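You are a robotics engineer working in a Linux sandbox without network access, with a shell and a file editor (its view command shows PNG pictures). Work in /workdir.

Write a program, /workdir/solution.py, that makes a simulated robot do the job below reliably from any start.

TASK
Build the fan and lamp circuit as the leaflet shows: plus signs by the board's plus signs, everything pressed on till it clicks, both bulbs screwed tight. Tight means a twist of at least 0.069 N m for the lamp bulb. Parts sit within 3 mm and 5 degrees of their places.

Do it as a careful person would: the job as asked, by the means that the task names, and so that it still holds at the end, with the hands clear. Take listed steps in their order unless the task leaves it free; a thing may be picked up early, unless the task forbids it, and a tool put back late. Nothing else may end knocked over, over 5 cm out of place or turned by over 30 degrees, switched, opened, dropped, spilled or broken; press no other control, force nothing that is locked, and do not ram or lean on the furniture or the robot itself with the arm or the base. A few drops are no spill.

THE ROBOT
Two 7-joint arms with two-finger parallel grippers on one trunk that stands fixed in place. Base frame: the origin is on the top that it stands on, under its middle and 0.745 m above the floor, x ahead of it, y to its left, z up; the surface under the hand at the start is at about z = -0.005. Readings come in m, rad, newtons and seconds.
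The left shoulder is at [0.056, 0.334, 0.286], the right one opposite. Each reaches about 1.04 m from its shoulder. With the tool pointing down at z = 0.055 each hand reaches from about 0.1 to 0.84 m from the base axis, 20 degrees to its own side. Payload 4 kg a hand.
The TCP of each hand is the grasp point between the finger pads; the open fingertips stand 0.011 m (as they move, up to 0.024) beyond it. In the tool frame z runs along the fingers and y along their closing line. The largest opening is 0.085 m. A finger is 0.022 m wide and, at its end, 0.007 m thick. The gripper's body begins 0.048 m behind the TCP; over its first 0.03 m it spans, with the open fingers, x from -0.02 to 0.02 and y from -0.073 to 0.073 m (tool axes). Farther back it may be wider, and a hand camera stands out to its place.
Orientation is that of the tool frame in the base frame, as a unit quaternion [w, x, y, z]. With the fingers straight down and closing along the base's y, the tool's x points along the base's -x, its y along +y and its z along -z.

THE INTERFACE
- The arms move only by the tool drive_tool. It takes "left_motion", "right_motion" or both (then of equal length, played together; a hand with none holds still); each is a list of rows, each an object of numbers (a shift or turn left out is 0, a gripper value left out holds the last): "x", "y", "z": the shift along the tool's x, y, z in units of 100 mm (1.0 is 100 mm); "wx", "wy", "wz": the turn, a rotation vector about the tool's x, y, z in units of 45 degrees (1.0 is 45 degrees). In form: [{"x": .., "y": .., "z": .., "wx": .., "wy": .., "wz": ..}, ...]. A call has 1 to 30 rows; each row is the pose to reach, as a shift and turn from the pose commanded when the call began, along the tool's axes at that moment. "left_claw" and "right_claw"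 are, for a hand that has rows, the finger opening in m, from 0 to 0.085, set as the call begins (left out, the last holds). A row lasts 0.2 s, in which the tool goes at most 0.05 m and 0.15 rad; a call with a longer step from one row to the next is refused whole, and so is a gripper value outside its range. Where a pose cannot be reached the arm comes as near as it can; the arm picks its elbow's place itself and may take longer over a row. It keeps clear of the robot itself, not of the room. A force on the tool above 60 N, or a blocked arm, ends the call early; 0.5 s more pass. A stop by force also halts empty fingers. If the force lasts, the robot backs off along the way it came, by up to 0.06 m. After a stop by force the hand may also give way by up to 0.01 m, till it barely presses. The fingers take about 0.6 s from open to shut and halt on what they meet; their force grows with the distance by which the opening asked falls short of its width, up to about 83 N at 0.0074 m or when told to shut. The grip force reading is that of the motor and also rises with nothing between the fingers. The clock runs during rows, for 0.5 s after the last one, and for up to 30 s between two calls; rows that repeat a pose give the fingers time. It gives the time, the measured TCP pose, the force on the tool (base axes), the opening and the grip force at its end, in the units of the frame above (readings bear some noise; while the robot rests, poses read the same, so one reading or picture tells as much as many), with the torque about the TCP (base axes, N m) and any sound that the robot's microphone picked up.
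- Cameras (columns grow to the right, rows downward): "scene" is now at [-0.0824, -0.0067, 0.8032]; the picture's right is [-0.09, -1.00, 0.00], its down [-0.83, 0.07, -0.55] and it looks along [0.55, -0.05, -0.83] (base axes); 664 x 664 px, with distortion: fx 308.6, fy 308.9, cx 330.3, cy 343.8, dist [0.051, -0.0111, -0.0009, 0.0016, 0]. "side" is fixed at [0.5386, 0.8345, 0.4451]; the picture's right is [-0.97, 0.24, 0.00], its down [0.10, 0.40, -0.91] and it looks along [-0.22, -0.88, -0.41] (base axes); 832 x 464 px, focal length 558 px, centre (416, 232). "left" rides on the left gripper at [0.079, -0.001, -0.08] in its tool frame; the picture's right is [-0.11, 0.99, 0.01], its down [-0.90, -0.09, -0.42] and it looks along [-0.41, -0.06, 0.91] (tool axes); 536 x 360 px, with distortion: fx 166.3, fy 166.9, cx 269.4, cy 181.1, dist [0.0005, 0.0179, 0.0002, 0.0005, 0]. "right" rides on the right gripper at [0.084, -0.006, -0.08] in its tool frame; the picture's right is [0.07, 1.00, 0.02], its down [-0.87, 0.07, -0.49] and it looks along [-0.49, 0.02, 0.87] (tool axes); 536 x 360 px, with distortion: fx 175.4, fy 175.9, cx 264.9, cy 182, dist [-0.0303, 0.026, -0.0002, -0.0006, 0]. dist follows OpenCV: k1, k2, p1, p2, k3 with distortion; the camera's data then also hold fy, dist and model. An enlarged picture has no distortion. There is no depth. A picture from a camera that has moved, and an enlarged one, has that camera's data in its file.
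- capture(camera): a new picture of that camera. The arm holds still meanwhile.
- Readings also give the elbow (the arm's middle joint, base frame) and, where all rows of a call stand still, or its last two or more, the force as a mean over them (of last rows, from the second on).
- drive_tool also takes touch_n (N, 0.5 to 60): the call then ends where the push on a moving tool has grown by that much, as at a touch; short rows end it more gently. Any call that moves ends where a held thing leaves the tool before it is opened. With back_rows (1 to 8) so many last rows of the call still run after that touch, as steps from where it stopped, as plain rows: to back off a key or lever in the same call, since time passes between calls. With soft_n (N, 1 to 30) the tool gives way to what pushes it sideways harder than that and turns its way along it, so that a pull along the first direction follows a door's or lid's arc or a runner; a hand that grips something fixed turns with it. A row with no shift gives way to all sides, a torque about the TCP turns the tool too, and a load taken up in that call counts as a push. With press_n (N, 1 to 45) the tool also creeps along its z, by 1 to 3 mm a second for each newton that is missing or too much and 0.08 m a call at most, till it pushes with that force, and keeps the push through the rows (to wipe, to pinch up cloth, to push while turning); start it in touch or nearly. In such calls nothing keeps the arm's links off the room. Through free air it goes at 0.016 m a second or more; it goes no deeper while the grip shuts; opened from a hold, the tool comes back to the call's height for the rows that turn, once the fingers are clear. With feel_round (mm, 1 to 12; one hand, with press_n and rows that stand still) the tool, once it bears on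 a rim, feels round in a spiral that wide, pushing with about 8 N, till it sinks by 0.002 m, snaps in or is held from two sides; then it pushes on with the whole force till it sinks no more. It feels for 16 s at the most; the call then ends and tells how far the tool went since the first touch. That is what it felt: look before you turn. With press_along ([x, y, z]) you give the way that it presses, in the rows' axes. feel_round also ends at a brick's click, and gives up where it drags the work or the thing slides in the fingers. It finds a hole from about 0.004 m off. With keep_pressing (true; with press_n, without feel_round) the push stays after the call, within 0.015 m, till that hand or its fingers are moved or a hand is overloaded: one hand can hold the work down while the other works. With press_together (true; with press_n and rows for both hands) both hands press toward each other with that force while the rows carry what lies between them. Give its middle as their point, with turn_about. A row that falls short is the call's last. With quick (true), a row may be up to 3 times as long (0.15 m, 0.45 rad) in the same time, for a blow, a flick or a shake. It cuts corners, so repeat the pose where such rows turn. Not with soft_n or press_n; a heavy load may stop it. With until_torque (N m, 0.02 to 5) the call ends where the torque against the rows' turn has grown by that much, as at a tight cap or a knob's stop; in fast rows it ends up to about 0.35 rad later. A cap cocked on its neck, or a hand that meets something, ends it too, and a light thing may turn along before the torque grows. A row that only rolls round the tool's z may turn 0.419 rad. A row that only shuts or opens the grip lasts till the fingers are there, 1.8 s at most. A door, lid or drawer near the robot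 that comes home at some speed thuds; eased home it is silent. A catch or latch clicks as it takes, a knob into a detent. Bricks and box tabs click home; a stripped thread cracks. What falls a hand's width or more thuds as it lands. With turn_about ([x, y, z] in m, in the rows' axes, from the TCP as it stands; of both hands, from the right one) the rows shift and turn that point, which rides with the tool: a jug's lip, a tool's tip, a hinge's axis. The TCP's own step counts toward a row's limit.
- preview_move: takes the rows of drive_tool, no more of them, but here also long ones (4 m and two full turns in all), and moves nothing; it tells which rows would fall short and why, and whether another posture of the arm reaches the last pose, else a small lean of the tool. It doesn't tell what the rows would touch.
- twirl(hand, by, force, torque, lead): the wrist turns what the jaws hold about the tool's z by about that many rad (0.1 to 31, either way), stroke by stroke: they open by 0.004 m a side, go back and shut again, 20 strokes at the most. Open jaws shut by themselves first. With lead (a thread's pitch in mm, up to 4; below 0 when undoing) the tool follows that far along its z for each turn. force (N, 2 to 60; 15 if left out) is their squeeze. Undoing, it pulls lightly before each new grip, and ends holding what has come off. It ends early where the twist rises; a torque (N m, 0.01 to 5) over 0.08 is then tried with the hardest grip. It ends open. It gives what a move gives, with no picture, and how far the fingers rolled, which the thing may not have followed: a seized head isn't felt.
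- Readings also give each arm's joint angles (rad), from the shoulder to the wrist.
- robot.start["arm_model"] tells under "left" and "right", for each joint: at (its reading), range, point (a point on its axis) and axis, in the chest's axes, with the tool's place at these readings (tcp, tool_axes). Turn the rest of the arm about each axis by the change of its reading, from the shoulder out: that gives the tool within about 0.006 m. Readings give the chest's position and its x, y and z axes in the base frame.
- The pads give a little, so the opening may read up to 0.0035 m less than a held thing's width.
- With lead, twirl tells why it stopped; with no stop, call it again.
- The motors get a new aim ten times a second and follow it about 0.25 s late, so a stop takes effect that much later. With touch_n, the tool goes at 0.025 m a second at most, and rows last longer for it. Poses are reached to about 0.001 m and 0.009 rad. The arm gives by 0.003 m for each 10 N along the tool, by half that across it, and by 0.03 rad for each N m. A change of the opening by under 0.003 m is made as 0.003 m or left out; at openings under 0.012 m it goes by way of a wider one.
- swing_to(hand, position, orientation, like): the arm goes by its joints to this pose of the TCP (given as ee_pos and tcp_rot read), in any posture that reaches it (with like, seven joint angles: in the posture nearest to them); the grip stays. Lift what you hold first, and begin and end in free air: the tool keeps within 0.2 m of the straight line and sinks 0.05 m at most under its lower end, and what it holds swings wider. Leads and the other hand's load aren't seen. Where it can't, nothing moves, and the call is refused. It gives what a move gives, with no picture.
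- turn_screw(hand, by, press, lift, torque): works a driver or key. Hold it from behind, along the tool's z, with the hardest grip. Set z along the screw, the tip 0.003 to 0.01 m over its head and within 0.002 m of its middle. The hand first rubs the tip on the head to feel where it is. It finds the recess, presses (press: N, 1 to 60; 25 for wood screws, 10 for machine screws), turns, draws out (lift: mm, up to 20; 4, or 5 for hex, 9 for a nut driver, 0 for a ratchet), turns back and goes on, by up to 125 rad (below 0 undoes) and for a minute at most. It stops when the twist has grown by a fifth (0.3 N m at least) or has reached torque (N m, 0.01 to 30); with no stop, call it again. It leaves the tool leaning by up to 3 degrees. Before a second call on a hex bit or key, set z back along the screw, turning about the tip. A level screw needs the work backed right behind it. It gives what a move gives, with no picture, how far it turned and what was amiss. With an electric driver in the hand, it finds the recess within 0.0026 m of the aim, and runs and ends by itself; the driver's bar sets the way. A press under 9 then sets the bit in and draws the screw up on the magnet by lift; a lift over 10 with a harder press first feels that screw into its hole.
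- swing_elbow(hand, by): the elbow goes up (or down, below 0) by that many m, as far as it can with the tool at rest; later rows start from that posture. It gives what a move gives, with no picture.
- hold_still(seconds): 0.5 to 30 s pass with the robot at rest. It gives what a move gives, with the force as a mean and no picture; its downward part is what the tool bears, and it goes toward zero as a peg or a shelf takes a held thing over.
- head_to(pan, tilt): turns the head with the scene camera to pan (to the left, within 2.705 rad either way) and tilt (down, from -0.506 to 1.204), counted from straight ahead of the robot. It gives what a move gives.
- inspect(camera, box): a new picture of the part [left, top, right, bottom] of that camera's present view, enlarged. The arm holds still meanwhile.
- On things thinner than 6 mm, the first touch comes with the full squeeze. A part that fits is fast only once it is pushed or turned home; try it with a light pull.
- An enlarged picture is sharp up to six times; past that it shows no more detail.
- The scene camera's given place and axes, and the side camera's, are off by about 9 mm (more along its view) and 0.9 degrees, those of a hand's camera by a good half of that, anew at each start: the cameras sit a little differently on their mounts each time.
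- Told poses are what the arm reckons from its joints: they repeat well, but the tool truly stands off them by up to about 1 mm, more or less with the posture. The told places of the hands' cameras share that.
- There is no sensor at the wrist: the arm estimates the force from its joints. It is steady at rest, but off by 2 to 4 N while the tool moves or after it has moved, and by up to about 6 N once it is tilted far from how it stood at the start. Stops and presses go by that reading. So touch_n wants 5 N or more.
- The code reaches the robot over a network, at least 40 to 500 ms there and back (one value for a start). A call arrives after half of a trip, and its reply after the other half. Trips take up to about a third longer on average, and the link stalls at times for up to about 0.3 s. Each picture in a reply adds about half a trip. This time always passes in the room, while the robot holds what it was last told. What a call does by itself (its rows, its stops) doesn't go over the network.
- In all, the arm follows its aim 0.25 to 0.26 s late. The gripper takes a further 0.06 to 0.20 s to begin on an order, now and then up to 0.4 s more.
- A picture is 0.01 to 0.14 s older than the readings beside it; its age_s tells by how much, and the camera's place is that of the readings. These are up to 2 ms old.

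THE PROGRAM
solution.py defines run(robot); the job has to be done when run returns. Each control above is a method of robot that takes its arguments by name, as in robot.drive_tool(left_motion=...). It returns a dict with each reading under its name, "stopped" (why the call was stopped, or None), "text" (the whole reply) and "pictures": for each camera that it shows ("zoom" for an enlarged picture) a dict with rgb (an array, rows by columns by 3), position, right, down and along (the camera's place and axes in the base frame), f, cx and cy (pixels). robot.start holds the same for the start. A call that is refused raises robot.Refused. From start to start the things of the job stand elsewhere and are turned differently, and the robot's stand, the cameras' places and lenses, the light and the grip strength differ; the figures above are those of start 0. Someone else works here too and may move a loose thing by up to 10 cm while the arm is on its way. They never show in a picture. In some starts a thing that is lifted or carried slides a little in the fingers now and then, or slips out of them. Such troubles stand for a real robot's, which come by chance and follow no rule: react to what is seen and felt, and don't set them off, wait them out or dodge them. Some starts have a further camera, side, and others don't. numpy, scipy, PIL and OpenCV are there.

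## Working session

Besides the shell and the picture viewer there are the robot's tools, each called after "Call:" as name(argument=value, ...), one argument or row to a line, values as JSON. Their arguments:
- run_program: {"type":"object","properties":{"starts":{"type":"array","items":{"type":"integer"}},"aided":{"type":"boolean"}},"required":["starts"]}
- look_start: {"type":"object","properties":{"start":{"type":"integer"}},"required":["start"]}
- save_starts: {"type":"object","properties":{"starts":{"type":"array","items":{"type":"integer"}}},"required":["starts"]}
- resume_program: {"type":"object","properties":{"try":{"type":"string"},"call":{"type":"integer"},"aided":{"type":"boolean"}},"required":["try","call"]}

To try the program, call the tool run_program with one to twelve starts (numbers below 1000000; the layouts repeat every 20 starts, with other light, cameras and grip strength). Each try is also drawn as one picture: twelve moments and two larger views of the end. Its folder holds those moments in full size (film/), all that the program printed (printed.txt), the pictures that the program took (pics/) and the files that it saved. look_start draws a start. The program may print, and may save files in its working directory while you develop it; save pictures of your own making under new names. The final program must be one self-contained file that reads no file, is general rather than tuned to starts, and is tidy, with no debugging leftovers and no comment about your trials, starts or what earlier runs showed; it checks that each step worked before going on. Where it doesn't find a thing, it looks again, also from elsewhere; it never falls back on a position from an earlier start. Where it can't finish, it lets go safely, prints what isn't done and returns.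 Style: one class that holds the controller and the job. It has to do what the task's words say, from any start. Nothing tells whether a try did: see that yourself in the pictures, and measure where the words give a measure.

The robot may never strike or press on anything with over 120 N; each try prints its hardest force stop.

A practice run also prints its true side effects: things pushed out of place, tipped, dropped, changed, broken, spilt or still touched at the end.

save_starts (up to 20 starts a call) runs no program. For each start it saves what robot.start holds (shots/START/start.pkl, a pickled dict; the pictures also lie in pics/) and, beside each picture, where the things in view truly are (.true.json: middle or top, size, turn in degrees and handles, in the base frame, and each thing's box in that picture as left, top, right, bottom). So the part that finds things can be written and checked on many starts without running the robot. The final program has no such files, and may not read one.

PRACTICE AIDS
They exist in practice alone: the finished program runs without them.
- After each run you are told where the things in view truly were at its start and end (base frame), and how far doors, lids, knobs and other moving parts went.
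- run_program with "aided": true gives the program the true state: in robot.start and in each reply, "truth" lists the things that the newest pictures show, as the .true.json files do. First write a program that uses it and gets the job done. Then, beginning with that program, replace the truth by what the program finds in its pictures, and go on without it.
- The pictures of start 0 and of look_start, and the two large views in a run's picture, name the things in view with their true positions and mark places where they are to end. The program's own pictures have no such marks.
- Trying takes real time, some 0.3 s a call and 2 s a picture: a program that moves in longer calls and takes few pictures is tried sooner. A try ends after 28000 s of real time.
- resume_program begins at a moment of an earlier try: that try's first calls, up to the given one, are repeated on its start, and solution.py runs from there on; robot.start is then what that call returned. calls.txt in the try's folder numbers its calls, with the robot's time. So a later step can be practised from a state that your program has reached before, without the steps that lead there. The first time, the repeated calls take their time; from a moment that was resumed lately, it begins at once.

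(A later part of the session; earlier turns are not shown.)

```bash
cd /workdir && cat src/n_survey.py src/o_plan.py
```

```text
    # ------------------------------------------------------------ getting to know the room

    def map_room(self, views):
        """Reads the colours, the table's height, the walls and the leaflet from some pictures."""
        for hand in HANDS:
            self.palettes[hand] = read_palette([view for view in views if view.hand == hand], self.board)
        for view in views:
            view.pose, view.palette = view.tool @ self.mounts[view.hand], self.palettes[view.hand]
        self.room.table = self.board.pose[2, 3] - BOARD_THICKNESS * self.board.scale
        self.room.walls = find_walls(views, self.board, self.room.table)
        self.room.leaflet = find_leaflet(views, self.board, self.room.table)
        foot = self.board.pose @ shift(-BOARD_THICKNESS * self.board.scale * Z)
        halves = np.array([np.r_[BOARD_HALF, BOARD_THICKNESS / 2], BOARD_LUGS]) * self.board.scale
        self.room.boxes = [(foot @ shift(half[2] * Z), half) for half in halves]
        self.room.boxes += [(shift(arm.shoulder * [1, 1, 0]), BASE_PLATE) for arm in self.arms.values()]
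        studs = np.array([[side * STUD_SPACING / 2, 0, STUD_HEIGHT / 2] for side in (-1, 1)]) * self.board.scale
        studs = np.vstack([apply(self.board.pose @ slot_frame(slot, self.board.scale), studs) for slot in SLOTS])
        self.room.studs = np.c_[studs, np.full(len(studs), STUD_HEIGHT / 2 * self.board.scale)]

    def find_board(self):
        """Looks round from above for the board; gives the pictures."""
        views, best = [self.look_wide(hand) for hand in HANDS], 0.5
        for roll, hand in product((0, 90 * DEG, 180 * DEG), HANDS):
            self.go_home(hand, roll)
            views.append(self.look_wide(hand))
            quality, board = spot_board(views[-1]) if best < 0.9 else (0, None)
            if quality > 0.3:
                close = self.look(hand, board_corners(board, 0.02))
                fit = fit_board(close, board, (15, 9, 5, 3), level=True)
                if fit.share > best:
                    best, self.board = fit.share, level_board(close, Record(pose=fit.pose, scale=board.scale))
        if self.board is None:
            raise RuntimeError("the board is nowhere to be seen")
        return views

    def calibrate_cameras(self):
        """Views the board from several sides with each camera, to find it and the cameras' true mounts."""
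        sightings, views = [], []
        for hand, (offset, ahead, side) in product(HANDS, CALIBRATION_VIEWS):
            mirror = [np.sign(self.arms[hand].shoulder[1]), 1, 1]
            eye, target = apply(self.board.pose, np.multiply([offset, ahead * X], mirror))
            home = np.r_[0.35, self.arms[hand].shoulder[1] / 2, eye[2] + 0.05]
            if self.aim([hand], np.linspace(eye, home, 6), target, self.board.pose[:3, :3] @ (side * mirror)):
                sightings.append(sight_board(self.look(hand, board_corners(self.board, -0.01)), self.board))
                views.append(self.look_wide(hand))
        sightings = [seen for seen in sightings if seen]
        if any(sum(seen.hand == hand for seen in sightings) < 2 for hand in HANDS):
            raise RuntimeError("the board can't be seen well enough")
        self.board, self.mounts = calibrate(sightings, self.board, self.told_mounts)
        return views

    # ------------------------------------------------------------ keeping track of the parts

    def loose_parts(self):
        return [part for part in self.parts if part.slot is None]

    def lacking(self, kind):
        """How many parts of a kind have yet to be found."""
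        return sum(step[0] == kind for step in STEPS) - sum(part.shape.kind == kind for part in self.parts)

    def forget(self, parts):
        self.last_seen.update({part.shape.kind: middle_of(part) for part in parts})
        self.parts = [part for part in self.parts if not any(part is other for other in parts)]

    def study_table(self, view):
        mask_room(view, self.room)
        view.hidden = covered(view, [part for part in self.parts if part.slot], 2 * MM)
        return study(view, view.palette.wood)

    def close_up(self, hand, spot, radius=0.055):
        return self.study_table(self.look(hand, spot + radius * COMPASS))

    def spot_parts(self, studied, matches, unusual):
        """Takes a close look at each thing in a picture that may be an unknown part; adds to the matches."""
        shapes = [shape_of(kind, self.board.scale) for kind in sorted({kind for kind, _ in self.to_do})]
        skipped, tried = covered(studied.view, self.parts, 3 * MM), []
        colours = {colour for shape in shapes for colour, _ in shape.hallmarks[:1 + unusual]}
        for colour in sorted(colours, key=lambda name: (name in GREYS, name)):
            for spot in colour_spots(studied, colour, skipped, self.room.table):
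                settled = any(match.quality > 0.58 and part_gap(match, spot) < 0.012 for match in matches)
                clutter = unusual and room_gap(self.room, spot) < 0
                if not (settled or clutter or any(norm(spot - other) < 0.02 for other in tried)):
                    tried.append(spot)
                    matches += identify(self.close_up(studied.view.hand, spot), shapes, spot, self.room.table, unusual)

    def adopt(self, matches, least, surplus=0):
        """Takes the best matches for parts, as far as such parts are lacking; tells whether there were any."""
        count = len(self.parts)
        for match in sorted(matches, key=quality_of, reverse=True):
            apart = all(part_gap(part, middle_of(match)) > 5 * MM and part_gap(match, middle_of(part)) > 5 * MM
                        for part in self.parts)
            likely = match.quality > least and match.outline > 0.3 and match.shown > 0.6
            if likely and apart and self.lacking(match.shape.kind) + surplus * (match.quality > 0.55) > 0:
                self.parts.append(Record(shape=match.shape, pose=match.pose, slot=None, quality=match.quality))
        return len(self.parts) > count

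    def aim_over(self, target, offset):
        """Points a camera at a target from about a given offset; gives its hand, or None."""
        return self.aim(HANDS, np.linspace(target + offset, [0.33, 0.7 * target[1], 0.42], 5), target)

    def look_over(self, target, offset):
        """Pictures of the table round a target: a whole one and its quarters."""
        hand = self.aim_over(target, offset)
        if hand is None:
            return []
        size = np.array(self.lenses[hand]["rgb"].shape[1::-1])
        corners = np.array(list(product((0, 0.46), (0, 0.36)))) * size
        return [self.look_wide(hand)] + [self.picture(hand, [*corner, *(corner + 0.54 * size)]) for corner in corners]

    def survey(self, offset):
        """Looks over the table all round the board for the parts, and maps the other things."""
        matches = []
        for station in STATIONS:
            views = self.look_over(apply(self.board.pose, station), offset)
            self.overviews += [Record(**{**vars(view), "hidden": view.hidden.copy()}) for view in views[:1]]
            self.room.walls = find_walls(self.overviews, self.board, self.room.table)
            for view in views:
                studied = self.study_table(view)
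                self.sights.append(Record(view=view, strange=studied.strange))
                if view is not views[0]:
                    self.spot_parts(studied, matches, False)
        self.adopt(matches, 0.46)
        for sight in self.sights:
            sight.view.hidden = covered(mask_room(sight.view, self.room), self.parts, 4 * MM)
        self.room.bare, self.room.clutter = map_clutter(self.sights, self.room.table)

    def review(self, views):
        """Brings the loose parts up to date with some studied pictures; tells whether anything had changed."""
        matches, count = [], len(self.parts)
        for studied in views:
            self.forget([part for part in self.loose_parts() if is_gone(studied, part)])
        gone = len(self.parts) < count
        for studied in views:
            self.spot_parts(studied, matches, True)
        return self.adopt(matches, 0.42, 1) or gone

    def search_near(self, spot, kind):
        """Looks for a lost part from several sides of a spot; it may lie anyhow, also on other things."""
        shape, spot = shape_of(kind, self.board.scale), np.r_[spot[:2], self.room.table]
        matches, studies = [], []
        for offset in SEARCH_OFFSETS:
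            hand = self.aim_over(spot, 0.85 * offset)
            if hand:
                view = self.look(hand, spot + 0.13 * COMPASS)
                studies.append(study(view, view.palette.wood))
                self.spot_parts(self.close_up(hand, spot, 0.18), matches, True)
        places = spot + np.mgrid[-0.12:0.12:0.005, -0.12:0.12:0.005, 0.01:0.06:0.005].reshape(3, -1).T
        places = places[(self.things_gap(places) > 4 * MM) & (room_gap(self.room, places) > 4 * MM)
                        & (places[:, 0] > MAP_LOW[0])]
        if len(studies) > 1 and len(places):
            votes = np.mean([colour_votes(studied, shape.colours[0], places, self.parts) for studied in studies], 0)
            matches.append(find_adrift(studies, shape, shift(places[votes.argmax()]) @ tumbled_poses(shape), FLOATING))
            if shape.colours[0] in GREYS and box_gap(spot, *self.room.boxes[0]) < 0.05:
                on_board = shift(np.r_[spot[:2], self.board.pose[2, 3] + 3 * MM]) @ rest_poses(shape, True)
                matches.append(find_adrift(studies, shape, on_board, SWEEPING))
        self.adopt(matches, 0.36)

    def spare_parts(self, kind):
        return [part for part in self.loose_parts() if part.shape.kind == kind]

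    def find_spare(self, kind):
        """The loose parts of a kind. If none is known, looks where one was last seen, then all round the board."""
        if not self.spare_parts(kind) and kind in self.last_seen:
            self.search_near(self.last_seen[kind], kind)
        for offset, spot in product(SEARCH_OFFSETS, apply(self.board.pose, STATIONS)):
            if not self.spare_parts(kind):
                self.review([self.study_table(view) for view in self.look_over(spot, offset)[1:]])
        if not self.spare_parts(kind):
            raise LookupError(f"the {kind} can't be found")
        return self.spare_parts(kind)

    def get_ready(self):
        """Finds the board, calibrates the cameras, maps the room and finds the parts."""
        self.overviews = self.find_board()
        self.map_room(self.overviews)
        self.overviews += self.calibrate_cameras()
        self.map_room(self.overviews)
        for offset in SEARCH_OFFSETS:
            if any(self.lacking(kind) > 0 for kind in PIECES):
                self.survey(offset)

    # ------------------------------------------------------------ choosing grasps
    # A hold is a hand round a part in some pose; a move is two holds with the same hand and grasp.

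    def things_gap(self, points, skipped=None):
        """Distance from the board and its studs, the base plates and all parts but one."""
        low, high = points.reshape(-1, 3).min(0) - 0.1, points.reshape(-1, 3).max(0) + 0.1
        near = [part for part in self.parts if part is not skipped and (low < middle_of(part)).all()
                and (middle_of(part) < high).all()]
        gaps = [box_gap(points, *box) for box in self.room.boxes] + [part_gap(part, points) for part in near]
        return np.min([ball_gap(points, self.room.studs), *gaps], 0)

    def finger_room(self, hand, part, tools, opening):
        """How much more clearance than it needs a hand has at tool poses, and on its way down to them."""
        balls = self.hand_balls(hand, opening)
        points = carried(tools, balls)
        needed = balls[:, 3] + np.where(balls[:, 3] < 8 * MM, 1.2 * MM, 5 * MM)
        heights = points[..., 2] - needed - self.room.table
        low = heights.min(0) < 0.1
        gaps = [(self.things_gap(points[:, low], part) - needed[low]).min(1), np.where(heights.min(1) > 0, 1, -1)]
        gaps += [self.hand_gap(hand, shift(rise * Z) @ tools, opening) - 5 * MM for rise in (0, HOVER / 2, HOVER)]
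        return np.min(gaps, 0)

    def holds(self, hand, part, poses, grasps, pressing=False):
        """The clear holds of a part in some poses, the best first. Pressing wants a firm and upright hold."""
        steepest, easy, weight = (STEEPEST, EASY_LEAN, 1)
        if pressing:
            steepest, easy, weight = STEEPEST_PRESS * ("bulb" not in part.shape.kind), EASY_PRESS, 10
        holds, grasps = [], {id(grasp): grasp for grasp in grasps}.values()
        for width in {grasp.width for grasp in grasps}:
            pairs = [(pose, grasp) for pose in poses for grasp in grasps if grasp.width == width]
            tools = np.array([pose @ grasp.pose for pose, grasp in pairs])
            usable = (lean_of(tools) < steepest + DEG) & (np.abs(tools[:, 2, 1]) < 0.48)
            usable &= in_reach(self.arms[hand], tools) & in_reach(self.arms[hand], shift(HOVER * Z) @ tools)
            if not usable.any():
                continue
            gaps = np.array([self.finger_room(hand, part, tools[usable], width + play) for play in FINGER_PLAYS])
            costs = np.where(gaps > 0, 3 * shortfall(gaps, 6 * MM), np.inf) + 6 * shortfall(FINGER_PLAYS, 0.016)[:, None]
            for index, cost, play in zip(np.flatnonzero(usable), costs.min(0), FINGER_PLAYS[costs.argmin(0)]):
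                if np.isfinite(cost):
                    pose, grasp = pairs[index]
                    cost += 2 * sum(other.hand == hand and norm((other.tool - tools[index]) * [1, 1, 1, 15]) < 0.4
                                    for other in self.mishaps)
                    holds.append(Record(hand=hand, pose=pose, grasp=grasp, tool=tools[index], opening=width + play,
                                        cost=cost + weight * grasp.cost + (lean_of(tools[index]) / easy) ** 1.5))
        return sorted(holds, key=cost_of)

    def sequence_cost(self, holds):
        """What it costs one arm to go through some holds; infinite if it can't."""
        costs, angles = np.zeros(1), self.angles(holds[0].hand)[None]
        for hold in holds:
            key = hold.hand, tuple(np.round(hold.tool, 4).flat)
            if key not in self.known_ways:
                self.known_ways[key] = self.ways_through(hold.hand, [shift(HOVER * Z) @ hold.tool, hold.tool])
            own, chains = self.known_ways[key]
            if not len(own):
                return np.inf
            costs = (costs[:, None] + swing_cost(angles[:, None], chains[:, 0])).min(0) + own + hold.cost
            angles = chains[:, 0]
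        return costs.min()

    def best_move(self, starts, ends):
        """The cheapest move from one of some holds to one of others, as its cost and the two holds."""
        pairs = [(start, end) for start in starts for end in ends if start.hand == end.hand and start.grasp is end.grasp]
        best = NO_MOVE
        for start, end in sorted(pairs, key=lambda pair: sum(map(cost_of, pair))):
            if start.cost + end.cost + 1 < best[0]:
                best = min(best, (self.sequence_cost([start, end]), start, end), key=first)
        return best

    def best_holds(self, holds, count):
        """For each hand, the best few of some holds that its arm can take."""
        chosen = []
        for hand in HANDS:
            rated = []
            for hold in holds:
                if hold.hand == hand and (len(rated) < count or hold.cost + 0.5 < rated[count - 1][0]):
                    rated = sorted([*rated, (self.sequence_cost([hold]), hold)], key=first)
            chosen += [hold for cost, hold in rated[:count] if np.isfinite(cost)]
        return chosen

    def free_spots(self, part, goal):
        """Bare places on the table, well apart, with the roomy ones on the part's way first."""
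        bare = ndimage.binary_erosion(self.room.bare, iterations=8)[::4, ::4]
        spots = level_grid(MAP_LOW, MAP_HIGH, self.room.table, MAP_CELL)[::4, ::4][bare]
        gaps = np.min([self.things_gap(spots, part), room_gap(self.room, spots) - 0.02,
                       ball_gap(spots, self.trunk_balls()) - 0.04], 0)
        reach = np.min([np.abs(norm((spots - arm.shoulder)[:, :2], axis=1) - 0.45) for arm in self.arms.values()], 0)
        costs = 3 * norm(spots - middle_of(part), axis=1) + norm(spots - goal, axis=1) + 20 * reach**2
        costs += np.where(gaps > part.shape.radius + 0.02, 4 * shortfall(gaps, 0.11), np.inf)
        while np.isfinite(costs).any():
            spot = spots[costs.argmin()]
            yield spot
            costs[norm(spots - spot, axis=1) < 0.055] = np.inf

    def best_stopover(self, part, starts, tilts, onward, goal):
        """The cheapest move to a free spot where a part rests with some tilt and one of some holds can take it on."""
        starts = self.best_holds([hold for hold in starts
                                  if lean_of(np.array(tilts) @ hold.grasp.pose).min() < STEEPEST + DEG], 4)
        options = []
        for spot in islice(self.free_spots(part, goal), 40 * bool(starts)):
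            poses = [shift(spot) @ turn(yaw * DEG * Z) @ resting(part.shape, tilt)
                     for tilt in tilts for yaw in range(0, 360, 30)]
            downs, ups = ([hold for hand in HANDS for hold in self.holds(
                hand, part, poses, [hold.grasp for hold in holds if hold.hand == hand])] for holds in (starts, onward))
            for up in ups:
                up.cost += min(hold.cost for hold in onward if hold.hand == up.hand and hold.grasp is up.grasp)
            best = NO_MOVE
            for pose in poses:
                any_way = not part.shape.symmetry and pose[2, 2] > 0.99
                later = sorted((up for up in ups if up.pose is pose or any_way), key=cost_of)[:4]
                cost, start, down = self.best_move(starts, [hold for hold in downs if hold.pose is pose and later])
                if start and cost + later[0].cost < best[0]:
                    best = min(best, (cost + min(self.sequence_cost([up]) for up in later), start, down), key=first)
            options += [best] * bool(best[1])
            if len(options) == 4:
                break
        return min(options, key=first, default=NO_MOVE)

    def holds_now(self, part):
        grasps = grasps_of(part.shape.kind, part.shape.scale)
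        return [hold for hand in HANDS for hold in self.holds(hand, part, [part.pose], grasps)]

    def plan(self, part, goal):
        """The next move that brings a part toward its place, as two holds, and whether it ends there."""
        shape, self.known_ways = part.shape, {}
        grasps, starts = grasps_of(shape.kind, shape.scale), self.holds_now(part)
        goals = [goal @ turn(yaw * DEG * Z) for yaw in range(0, 360, 30 if is_round(shape) else shape.symmetry)]
        ends = [hold for hand in HANDS for hold in self.holds(hand, part, goals, grasps, pressing=True)]
        direct = self.best_move(starts, ends)
        if direct[0] < 2 * STOPOVER_COST:
            return *direct[1:], True
        ends = self.best_holds(ends, 2)
        if not ends:
            raise RuntimeError("its place is out of reach")
        move = self.best_stopover(part, starts, [np.eye(4)], ends, goal[:3, 3])
        if direct[0] < move[0] + STOPOVER_COST:
            return *direct[1:], True
        least, most = (0, 85) if shape.kind == "fan" else (52, 62)
        righting = [Record(hand=hand, grasp=grasp, cost=0) for hand in HANDS for grasp in grasps
                    if least <= abs(grasp.lean) / DEG <= most]
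        for tilts in halfway_tilts(shape.kind):
            if move[1] is None:
                move = self.best_stopover(part, starts, tilts, righting, goal[:3, 3])
        return *move[1:], False
```

```bash
cd /workdir && cat src/p_job.py src/z_dev.py
```

```text
    # ------------------------------------------------------------ handling parts

    def go_above(self, hold):
        found = self.best_posture(hold.hand, [shift(HOVER * Z) @ hold.tool, hold.tool], self.angles(hold.hand))
        if found is None:
            raise RuntimeError("no posture reaches there")
        self.travel(hold.hand, found[1][0], found[1][1:])

    def measure(self, studied, part):
        """Refines a loose part's pose, unless it is hidden or seen too flatly; tells how far it seemed off."""
        eye = studied.view.pose[:3, 3]
        match = sharpen([studied], part.shape, part.pose, (2, 1.2, 0.6, 0.2))
        if match.shown < 0.5:
            return 0
        steep = unit(eye - middle_of(part))[2] > 0.65
        others = identify(studied, [part.shape], middle_of(part), self.room.table, True)
        match = max([match] + [other for other in others if other.quality > match.quality + 0.05], key=quality_of)
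        if match.outline < 0.22:
            self.forget([part])
            raise RuntimeError("it no longer lies as it did")
        off = mismatch(eye, part.shape, part.pose, match.pose)
        if steep or off > 3 * MM:
            part.pose = match.pose
        return off

    def pick_up(self, part, hold):
        """Takes a part up; tells whether it still lay as planned."""
        hand, grasp = hold.hand, hold.grasp
        self.go_above(hold)
        if self.review([self.close_up(hand, middle_of(part), 0.12)]):
            return False
        if self.measure(self.close_up(hand, middle_of(part)), part) > 4 * MM:
            return False
        tips = apply(hold.tool, fingertip(hold.opening) * Z)[2] - PAD_HALF * np.sin(lean_of(hold.tool))
        self.reach(hand, shift((top_of(part) + 0.01 - tips) * Z) @ part.pose @ grasp.pose, opening=hold.opening)
        if self.measure(self.close_up(hand, middle_of(part)), part) > 3 * MM:
            return False
        self.reach(hand, part.pose @ grasp.pose, touch_n=GUARD)
        self.set_fingers(hand, 0)
        if abs(self.opening(hand) - grasp.width) > 3 * MM:
            self.set_fingers(hand, hold.opening)
            self.forget([part])
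            raise RuntimeError("the fingers missed it")
        landed = apply(inv(self.tool(hand)), middle_of(part)) - apply(inv(grasp.pose), part.shape.middle)
        self.held[hand] = Record(part=part, hold=hold, pose=shift(landed * [1, 0, 1]) @ inv(grasp.pose))
        self.rise(hand)
        return True

    def rise(self, hand):
        """Lifts a hand straight up, clear of the things on the table."""
        way = self.room.table + 0.03 + HOVER - self.tool(hand)[2, 3]
        if way > 0.01:
            reply = self.slide(hand, way * Z, stride=0.02)
            if reply["stopped"]:
                raise RuntimeError(reply["stopped"])

    def still_holds(self, hand):
        return abs(self.opening(hand) - self.held[hand].hold.grasp.width) < 5 * MM

    def carry(self, hold):
        """Carries the held part over a hold's place; gives the tool pose that puts it there."""
        self.go_above(hold)
        if not self.still_holds(hold.hand):
            raise RuntimeError("it slipped out of the fingers")
        return hold.pose @ inv(self.held[hold.hand].pose)

    def let_go(self, hold):
        self.held[hold.hand].part.pose, self.held[hold.hand] = hold.pose, None
        self.set_fingers(hold.hand, hold.opening)
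        self.rise(hold.hand)

    def set_down(self, hold):
        """Lowers the held part till it touches the table, and lets go."""
        tool = self.carry(hold)
        self.reach(hold.hand, shift(0.015 * Z) @ tool)
        self.drive(hold.hand, inv(self.aims[hold.hand]) @ shift(-MM * Z) @ tool, 3 * MM, touch_n=7)
        self.let_go(hold)

    def feel_home(self, hand, tool, clear, force, radius):
        """Comes down from a height over a tool pose, and feels round if the part bears early; gives the height left."""
        self.reach(hand, shift((clear + 0.02) * Z) @ tool)
        self.reach(hand, shift((clear + 3 * MM) * Z) @ tool, stride=0.01)
        self.slide(hand, -(clear + 0.012) * Z, stride=2 * MM, touch_n=6)
        if (self.tool(hand) - tool)[2, 3] > clear / 3:
            self.press_down(hand, force, feel_round=radius)
        return (self.tool(hand) - tool)[2, 3]

    def press_on(self, hold, clear):
        """Presses the held part on till it clicks."""
        for radius in (4, 6):
            tool = self.carry(hold)
            self.sounds.clear()
            self.feel_home(hold.hand, tool, clear, 38, radius)
            for yielding in ({"soft_n": 4}, {}):
                if not self.sounds & CLICKS:
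                    self.press_down(hold.hand, 45, **yielding)
            if self.sounds & CLICKS:
                self.let_go(hold)
                return
            self.rise(hold.hand)
        raise RuntimeError("it doesn't click")

    def screw_on(self, hold, clear):
        """Sets the held bulb on its post and turns it till it is tight."""
        hand = hold.hand
        self.sounds.clear()
        for radius in (3, 6):
            if self.feel_home(hand, self.carry(hold), clear, 8, radius) < clear - 1.8 * MM:
                break
            self.rise(hand)
        else:
            raise RuntimeError("it doesn't go over its post")
        self.held[hand].part.pose, self.held[hand] = hold.pose, None
        turned, tight = 0.0, 0
        while tight < 2 and turned < 30:
            reply = self.call("twirl", hand=hand, by=6 if turned else 18, lead=0.7 if turned else 1.5, torque=TIGHT)
            turned += max(reply["fingers rolled"], 1)
            held_fast = "torque asked" in (reply["stopped"] or "")
            tight = held_fast * (1 + tight * (reply["fingers rolled"] < 0.3))
        self.aims[hand] = self.tool(hand)
        self.rise(hand)
        if tight < 2:
            raise RuntimeError("it doesn't get tight")

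    def sits_right(self, hand, part):
        """Whether a look from above shows a part in its place on the board."""
        view = self.look(hand, middle_of(part) + 0.045 * COMPASS)
        match = sharpen([study(view, view.palette.face)], part.shape, part.pose, (1.2, 0.6, 0.2))
        return match.outline > 0.2 or match.shown < 0.5

    # ------------------------------------------------------------ the job

    def advance(self, kind, slot):
        """Makes the next move for a step of the leaflet; tells whether the step is done."""
        touch, home = np.multiply(HEIGHTS.get(kind, BLOCK_HEIGHTS), self.board.scale)
        goal = self.board.pose @ slot_frame(slot, self.board.scale) @ shift(home * Z)
        part = min(self.find_spare(kind), key=lambda part: norm(middle_of(part) - goal[:3, 3]))
        start, end, final = self.plan(part, goal)
        if start is None:
            self.forget([part])
            raise RuntimeError("there is no way to grip it")
        self.tried = [start]
        if not self.pick_up(part, start):
            return False
        self.tried = [end]
        if not final:
            self.set_down(end)
            return False
        (self.screw_on if "bulb" in kind else self.press_on)(end, touch - home)
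        if not self.sits_right(end.hand, part):
            self.forget([part])
            raise RuntimeError("it isn't in its place")
        if "pop" in self.sounds:
            raise RuntimeError("it has come loose again")
        part.slot = slot
        return True

    def recover(self):
        """Leaves both hands empty and raised. A part still held goes back; one that fell is looked for."""
        tried, self.tried = self.tried, []
        for hand in HANDS:
            held = self.held[hand]
            if held and not self.still_holds(hand):
                held.part.pose, self.held[hand], tried = self.tool(hand) @ held.pose, None, []
                self.forget([held.part])
                self.rise(hand)
                self.search_near(middle_of(held.part), held.part.shape.kind)
        self.mishaps += tried
        for hand in HANDS:
            self.rise(hand)
            if self.held[hand]:
                self.set_down(self.held[hand].hold)

    def fit(self, kind, slot):
        reason = "it can't be found and gripped"
        for _ in range(ATTEMPTS):
            try:
                self.recover()
                done, self.tried = self.advance(kind, slot), []
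                if done:
                    return
            except RuntimeError as trouble:
                reason = trouble
                print(f"{kind}: {trouble}; trying again")
        raise RuntimeError(f"{kind}: {reason}")

    def withdraw(self):
        """Lets go of whatever is held and takes both hands away from the work."""
        for step in (self.recover, *(partial(self.go_home, hand) for hand in HANDS)):
            try:
                step()
            except RuntimeError as trouble:
                print(f"While clearing the hands: {trouble}")

    def build(self):
        try:
            self.get_ready()
            while self.to_do:
                self.fit(*self.to_do[0])
                self.to_do.pop(0)
            print("The circuit is built.")
        except (RuntimeError, LookupError) as trouble:
            print(f"Stopped, {trouble}. Not fitted: {', '.join(kind for kind, _ in self.to_do)}.")
        self.withdraw()


def run(robot):
    CircuitBuilder(robot).build()


# ==== development hooks
import pickle as _pickle, time as _time, traceback as _tb
_T0 = _time.time()
def log(*a):
    with open('log.txt', 'a') as f:
        with np.printoptions(precision=4, suppress=True, linewidth=250):
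            print(*a, file=f)
class _Spy:
    def __init__(s, robot):
        s._r = robot; s.start = robot.start; s.Refused = robot.Refused; s.n = 0; s.real = 0; s.last = robot.start
    def __getattr__(s, name):
        def f(**k):
            s.n += 1
            h = k.get('hand') or ('left' if 'left_motion' in k else 'right')
            t = _time.time()
            try:
                r = getattr(s._r, name)(**k)
            except s.Refused as e:
                log(f'#{s.n} {name} {h} REFUSED {e}', s.last[h + '_joint angles'], np.round(k.get('like', 0), 3)); s.n -= 1; raise
            s.real += _time.time() - t
            if 'truth' in r: s.truth = r['truth']
            if 'clock' in r:
                open('joints.txt', 'a').write(repr((s.n, name, h, s.last[h + '_joint angles'], k.get('like'), r[h + '_joint angles'], r['clock'] - s.last['clock'])) + '\n'); s.last = r
                skip = ('left_', 'right_', 'chest', 'head', 'clock', 'left joints', 'right joints', 'stops so', 'stopped')
                extra = ' / '.join(l for l in r['text'].split('\n') if not l.startswith(skip))
                arg = {a.replace(h + '_', ''): (round(v, 4) if isinstance(v, float) else v) for a, v in k.items() if a not in ('hand', 'like', 'position', 'orientation', 'press_along') and 'motion' not in a}
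                if name == 'drive_tool':
                    m = k[h + '_motion']; arg['d'] = [round(m[-1].get(c, 0) * 100, 1) for c in 'xyz']; arg['n'] = len(m)
                if 'like' in k:
                    arg['dq'] = round(float(np.abs(np.array(k['like']) - r[h + '_joint angles']).max()), 3)
                a = ' '.join(f'{x}={y}' for x, y in arg.items())
                log(f"  #{s.n} t={r['clock']} {name[:5]} {h[0].upper()} {a} p={r[h+'_ee_pos']} F={r[h+'_wrist_force']} w={r[h+'_grip_width']} g={r[h+'_gripper_force']}".replace(', ', ',') + (f" STOP {r['stopped'].split(';')[0].replace('the force on the tool changed by as much as was asked','touch')}" if r['stopped'] else '') + (' | ' + extra if extra else ''))
            return r
        return f
_picture = CircuitBuilder.picture
def _saving_picture(self, hand, box):
    v = _picture(self, hand, box)
    v.n = self.robot.n
    d = dict(vars(v), rgb=cv2.imencode('.png', v.rgb, [cv2.IMWRITE_PNG_COMPRESSION, 1])[1], hidden=cv2.imencode('.png', v.hidden)[1], truth=self.robot.__dict__.get('truth'), opening=self.opening(hand))
    _pickle.dump(d, open(f'v{v.n:04d}.pkl', 'wb'))
    log(f'  #{v.n} picture {hand} f={v.f}')
    return v
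CircuitBuilder.picture = _saving_picture

def save_state(c, name=None):
    import os
    if 'big' not in vars(c):
        c.big = os.path.abspath('big.pkl'); _pickle.dump((c.sights, c.overviews, c.room), open(c.big, 'wb'))
    d = {k: v for k, v in vars(c).items() if k not in ('robot', 'state', 'sights', 'overviews', 'room', 'matches', 'get_ready')}
    d['_n'] = c.robot.n; d['_state'] = {k: v for k, v in c.state.items() if k != 'pictures'}
    _pickle.dump(d, open(name or f's{c.robot.n:04d}.pkl', 'wb'))
def load_state(robot, path):
    c = CircuitBuilder.__new__(CircuitBuilder)
    vars(c).update(_pickle.load(open(path, 'rb')))
    c.robot = _Spy(robot); c.robot.n = c._n; c.state = robot.start
    if 'big' in vars(c): c.sights, c.overviews, c.room = _pickle.load(open(c.big, 'rb'))
    for k, v in dict(last_seen={}, sounds=set(), tried=[], mishaps=[]).items(): vars(c).setdefault(k, v)
    for p in c.parts: p.shape = shape_of(p.shape.kind, p.shape.scale)
    if 'aims' not in vars(c): c.aims = {h: c.tool(h) for h in HANDS}
    if 'studs' not in vars(c.room): _studs(c)
    return c
def _studs(c):
    studs = np.array([[side * STUD_SPACING / 2, 0, STUD_HEIGHT / 2] for side in (-1, 1)]) * c.board.scale
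    studs = np.vstack([apply(c.board.pose @ slot_frame(slot, c.board.scale), studs) for slot in SLOTS])
    c.room.studs = np.c_[studs, np.full(len(studs), STUD_HEIGHT / 2 * c.board.scale)]

def _wrap(name, tell):
    f = getattr(CircuitBuilder, name)
    def g(self, *a, **k):
        r = f(self, *a, **k); log(*tell(self, r, *a)); return r
    setattr(CircuitBuilder, name, g)
def _h(h): return '%s lean %d play %d at %s' % (h.hand, round(np.arcsin(h.tool[2,0])/DEG), round((h.opening-h.grasp.width)/MM), h.pose[:2,3].round(3)) if h else None
_wrap('plan', lambda c, r, p, g: ('PLAN', p.shape.kind, _h(r[0]), '->', _h(r[1]), 'w', r[0] and round(r[0].grasp.width/MM,1), r[2]))
_sharpen = sharpen
def sharpen(*a):
    global _last
    _last = _sharpen(*a); return _last
def _q(m): return 'col %.2f out %.2f shown %.2f' % (m.colour, m.outline, m.shown)
_wrap('measure', lambda c, r, st, p: (' measure off %.1f' % (r/MM), _q(_sharpen([st], p.shape, p.pose, (1, .5, .2)))))
_wrap('sits_right', lambda c, r, h, p: (' SITS', _q(_last), ((_last.pose - p.pose)[:3, 3] / MM).round(1), 0.0))
_wrap('search_near', lambda c, r, s, k: (' FOUND', [(p.shape.kind, middle_of(p).round(3), p.pose[2, :3].round(2), '%.2f' % p.quality, _true_of(c, p.shape, p.pose) and ((_true_of(c, p.shape, p.pose)['centre'] - _bb(p.shape, p.pose)).round(3), _true_of(c, p.shape, p.pose)['tilt'])) for p in c.spare_parts(k)[-1:]]))
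_wrap('review', lambda c, r, *a: (' review', r, *([(p.shape.kind, middle_of(p).round(3)) for p in c.parts[-1:]] + [k for k in PIECES if c.lacking(k)] if r else [])))
def mark(c):
    c.call('hold_still', seconds=0.5); save_state(c); log('SAVED', c.robot.n, 'cpu %.0f' % _time.process_time())
_wrap('carry', lambda c, r, *a: (' held', *_true_held(c, a[0].hand)))
_wrap('feel_home', lambda c, r, h, T, *a: (' SEAT', ((c.tool(h) - T)[:3, 3] / MM).round(1), *(c.sounds - {'heard'})))

def _bb(shape, pose): return apply(pose, (shape.corners.min(0) + shape.corners.max(0)) / 2)
def _true_of(c, shape, pose):
    T = c.robot.__dict__.get('truth')
    if not T: return None
    if isinstance(T, dict): T = T.get('things', T)
    name = 'bulb' if 'bulb' in shape.kind else 'lamp block' if 'lamp' in shape.kind else shape.kind
    T = [t for t in T if name in t['name'] and 'centre' in t]
    return min(T, key=lambda t: norm(_bb(shape, pose) - t['centre']), default=None)
def _true_held(c, h):
    held = c.held[h]; pose = c.tool(h) @ held.pose; t = _true_of(c, held.part.shape, pose)
    return ('TRUE', ((t['centre'] - _bb(held.part.shape, pose)) @ c.tool(h)[:3, :3] / MM).round(1), 'tilt %d/%d' % (t['tilt'], round(np.arccos(np.clip(pose[2, 2], -1, 1)) / DEG))) if t else ()
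_print = print
def print(*a, **k):
    if 'file' not in k: log('PRINT', *a); a = [str(x)[:60] for x in a]
    if 'file' in k or a[0].startswith(('The c', 'Stopped', 'EXC', 'While')): _print(*a, **k)
_wrap('survey', lambda c, r, *a: ('survey', [k for k in PIECES if c.lacking(k)], 'cpu %.0f' % _time.process_time()))
def _after(name):
    f = getattr(CircuitBuilder, name)
    def g(self, *a, **k):
        r = f(self, *a, **k)
        if name == 'fit': self.to_do = self.to_do[1:]
        mark(self)
        if name == 'fit': self.to_do = [a] + self.to_do
        return r
    setattr(CircuitBuilder, name, g)
_after('get_ready'); _after('fit')
def final_check(c):
    if 'truth' not in c.robot.__dict__: return
    c.look_over(c.board.pose[:3, 3], SEARCH_OFFSETS[0]); c.look_wide(min(HANDS, key=lambda h: norm((c.tool(h) - c.board.pose)[:2, 3])))
    for p in c.parts:
        t = p.slot and _true_of(c, p.shape, p.pose)
        if t: log('END', p.shape.kind, ((t['centre'] - _bb(p.shape, p.pose)) / MM).round(1), (t['yaw'] - heading(p.pose[:, 0]) / DEG + 45) % 90 // 0.1 / 10 - 45, t['tilt'])
def run(robot):
    try:
        c = CircuitBuilder(_Spy(robot)); c.build(); final_check(c)
        log('real', _time.time() - _T0, c.robot.real, 'clock', c.state['clock'])
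    except Exception: log(_tb.format_exc()); print('EXC')
def resumed(path, steps=99):
    def run(robot):
        try:
            c = load_state(robot, path); c.get_ready = lambda: None
            if steps == 99: c.build(); final_check(c)
            else:
                for _ in range(steps): c.fit(*c.to_do[0]); c.to_do.pop(0)
        except Exception: log(_tb.format_exc()); print('EXC')
    return run
```

```bash
cd /workdir && cat lg lb && grep -n -E "#5(6[0-9]|7[0-9]) |PRINT|PLAN" runs/025_start150/log.txt | tail -40 | cut -c1-260; grep -E "^\(5(6[6-9]|7[0-5])," runs/025_start150/joints.txt | cut -c1-400
```

```text
#!/bin/bash
# brief log: lg run [from-pattern]
d=$(ls -d /workdir/runs/$1* | tail -1)
grep -v " picture " $d/log.txt | awk '!/^  #/ || /STOP|heard|REFUSED/' | sed -E 's/stopped in row [0-9]+ \((left|right) hand\): //; s/it sank and bears again, or is held from two sides/sank/; s/the (left|right) tool went/went/; s/d=\[0.0,0.0,0.0\] //' | cut -c1-${2:-260}
#!/bin/bash
./lg $1 ${2:-200} | grep -vE "^ (review False|SEAT.*snap|SITS)|^SAVED|feel_round=4.*snap|^END|touch_n=7.*STOP touch|twirl|measure off [01]" | sed -E 's/ play 16//g; s/ shown 1.00//; s/array//g; s/; trying again//; s/ +/ /g; s/lean //g; s/np.float64//g'
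483:PLAN capacitor right lean 0 play 16 at [ 0.38 -0.42] -> right lean 0 play 16 at [ 0.358 -0.198] w 22.3 True
508:PLAN red lamp right lean 0 play 16 at [0.378 0.203] -> right lean 0 play 16 at [ 0.403 -0.024] w 22.3 True
534:PLAN green lamp right lean 0 play 16 at [0.167 0.162] -> right lean 0 play 16 at [ 0.408 -0.079] w 22.3 True
560:PLAN motor right lean -35 play 16 at [0.235 0.184] -> right lean 55 play 16 at [0.32 0.18] w 48.9 False
575:PRINT motor: DROPPED at [0.25 0.16 0.16]; trying again
595:PLAN motor right lean 0 play 16 at [0.198 0.002] -> right lean 0 play 16 at [ 0.18  -0.028] w 48.9 False
608:PRINT motor: stopped (right hand): the held thing left the tool; the commanded pose is now the measured one; trying again
623:PLAN motor right lean 0 play 16 at [0.193 0.008] -> right lean 0 play 16 at [ 0.18  -0.028] w 48.9 False
642:PLAN motor right lean -35 play 16 at [ 0.18  -0.028] -> right lean 55 play 16 at [0.18 0.04] w 48.9 False
661:PLAN motor right lean 0 play 16 at [0.18 0.04] -> right lean 0 play 16 at [ 0.383 -0.141] w 22.3 True
687:PLAN red bulb right lean -8 play 16 at [ 0.505 -0.347] -> right lean -8 play 16 at [ 0.55  -0.417] w 22.6 False
704:  #560 t=1197.6 drive R claw=0.0386 d=[0.0,0.0,0.0] n=1 p=[0.5422,-0.4043,0.0201] F=[-0.3,0.8,-0.4] w=0.0384 g=0.1
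705:  #561 t=1199.7 drive R d=[-16.0,-0.3,-113.6] n=6 p=[0.5421,-0.4048,0.1355] F=[-0.2,1.6,-1.8] w=0.0384 g=0.0
706:PLAN red bulb right lean -43 play 16 at [ 0.55  -0.417] -> right lean 55 play 16 at [ 0.58 -0.44] w 22.6 False
707:  #562 t=1203.0 swing R dq=0.041 p=[0.5375,-0.397,0.1819] F=[-1.0,0.9,-1.9] w=0.0384 g=0.1
708:  #563 t=1205.3 swing R dq=0.007 p=[0.5366,-0.3936,0.1311] F=[0.3,-0.5,-1.9] w=0.0384 g=0.1
709:  #564 picture right f=282.6
711:  #565 picture right f=667.4
713:  #566 t=1208.2 drive R claw=0.0386 d=[53.5,-0.2,56.8] n=3 p=[0.5365,-0.3934,0.0531] F=[0.6,0.0,-1.9] w=0.0384 g=0.0
714:  #567 picture right f=646.6
716:  #568 t=1211.0 drive R touch_n=10 d=[21.8,-0.0,23.4] n=2 p=[0.5361,-0.3933,0.0207] F=[-0.1,0.5,-0.1] w=0.0384 g=0.1
717:  #569 t=1212.2 drive R claw=0.0 d=[0.0,0.0,0.0] n=1 p=[0.5362,-0.3933,0.0211] F=[-0.2,0.6,0.2] w=0.022 g=63.1
718:  #570 t=1214.2 drive R d=[-77.6,-0.3,-83.2] n=6 p=[0.5354,-0.3936,0.1346] F=[-0.8,-0.2,-1.9] w=0.022 g=62.3
719:  #571 t=1219.7 swing R dq=2.501 p=[0.5546,-0.4117,0.1307] F=[0.1,1.1,-1.2] w=0.022 g=61.9 STOP stopped (right hand): the arm was blocked (upper arm on something outside) | the right upper arm leant on something, up to 34 N
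720:PRINT red bulb: stopped (right hand): the arm was blocked (upper arm on something outside); the commanded pose is now the measured one; trying again
721:  #572 t=1223.7 swing R dq=0.058 p=[0.5367,-0.3934,0.131] F=[-0.2,0.8,-0.8] w=0.022 g=62.9 | the right upper arm leant on something, up to 9 N
723:  #573 t=1225.4 drive R d=[64.6,-0.0,69.2] n=4 p=[0.5367,-0.3936,0.0358] F=[-1.4,1.1,-1.3] w=0.022 g=62.5
724:  #574 t=1227.5 drive R touch_n=7 d=[10.9,0.0,11.7] n=6 p=[0.5367,-0.3943,0.0211] F=[0.6,1.5,0.3] w=0.022 g=62.6
725:  #575 t=1228.7 drive R claw=0.0386 d=[0.0,0.0,0.0] n=1 p=[0.5362,-0.3937,0.0201] F=[0.6,0.4,-1.2] w=0.0384 g=0.1
726:  #576 t=1230.8 drive R d=[-78.2,-0.0,-84.0] n=6 p=[0.5363,-0.3939,0.135] F=[-0.3,0.4,-1.3] w=0.0384 g=0.1
727:PLAN red bulb right lean -43 play 16 at [ 0.55  -0.417] -> right lean 55 play 16 at [ 0.48 -0.4 ] w 22.6 False
728:  #577 t=1232.8 swing R dq=0.061 p=[0.5368,-0.3938,0.1311] F=[-0.9,0.2,-2.0] w=0.0384 g=0.0
729:  #578 picture right f=285.5
731:  #579 picture right f=672.4
746:PLAN red bulb right lean 0 play 16 at [ 0.48 -0.4 ] -> right lean 0 play 16 at [ 0.403 -0.024] w 22.6 True
775:PLAN green bulb right lean 7 play 16 at [0.437 0.287] -> right lean 7 play 16 at [0.31  0.197] w 22.6 False
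794:PLAN green bulb right lean -38 play 16 at [0.31  0.197] -> right lean 60 play 16 at [ 0.18 -0.12] w 22.6 False
814:PLAN green bulb left lean 0 play 16 at [ 0.18 -0.12] -> left lean 0 play 16 at [ 0.408 -0.079] w 22.6 True
844:PLAN fan right lean 0 play 16 at [ 0.523 -0.271] -> right lean 0 play 16 at [ 0.383 -0.141] w 15.4 True
871:PLAN power pack left lean 20 play 16 at [0.323 0.306] -> left lean 20 play 16 at [0.368 0.042] w 34.9 True
(566, 'drive_tool', 'right', [-0.22, 0.773, -0.789, 2.019, 1.494, 1.269, 0.607], None, [-0.168, 0.949, -0.7, 2.053, 1.667, 1.253, 0.421], 2.900000000000091)
(568, 'drive_tool', 'right', [-0.168, 0.949, -0.7, 2.053, 1.667, 1.253, 0.421], None, [-0.143, 1.025, -0.658, 2.049, 1.731, 1.25, 0.351], 2.7999999999999545)
(569, 'drive_tool', 'right', [-0.143, 1.025, -0.658, 2.049, 1.731, 1.25, 0.351], None, [-0.145, 1.025, -0.658, 2.049, 1.731, 1.25, 0.351], 1.2000000000000455)
(570, 'drive_tool', 'right', [-0.145, 1.025, -0.658, 2.049, 1.731, 1.25, 0.351], None, [-0.234, 0.756, -0.798, 2.033, 1.497, 1.253, 0.627], 2.0)
(571, 'swing_to', 'right', [-0.234, 0.756, -0.798, 2.033, 1.497, 1.253, 0.627], [-0.30341533071469584, 1.0312497887584962, -0.9743237226693303, 1.9839283178691298, 1.7735295031161984, 1.6680387998749924, -2.6113497148478895], [-0.859, 0.927, -1.192, 1.665, 0.932, 1.089, -0.11], 5.5)
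(572, 'swing_to', 'right', [-0.859, 0.927, -1.192, 1.665, 0.932, 1.089, -0.11], [-0.36551310041124974, 0.9290233892189547, -1.0711577434343418, 2.0125802522926617, 1.582205206432366, 1.5149046540820312, 0.5999419212405789], [-0.342, 0.892, -1.016, 2.012, 1.56, 1.457, 0.604], 4.0)
(573, 'drive_tool', 'right', [-0.342, 0.892, -1.016, 2.012, 1.56, 1.457, 0.604], None, [-0.265, 1.093, -0.873, 2.035, 1.744, 1.438, 0.407], 1.7000000000000455)
(574, 'drive_tool', 'right', [-0.265, 1.093, -0.873, 2.035, 1.744, 1.438, 0.407], None, [-0.26, 1.133, -0.86, 2.032, 1.775, 1.447, 0.382], 2.099999999999909)
(575, 'drive_tool', 'right', [-0.26, 1.133, -0.86, 2.032, 1.775, 1.447, 0.382], None, [-0.258, 1.134, -0.859, 2.032, 1.777, 1.449, 0.379], 1.2000000000000455)
```

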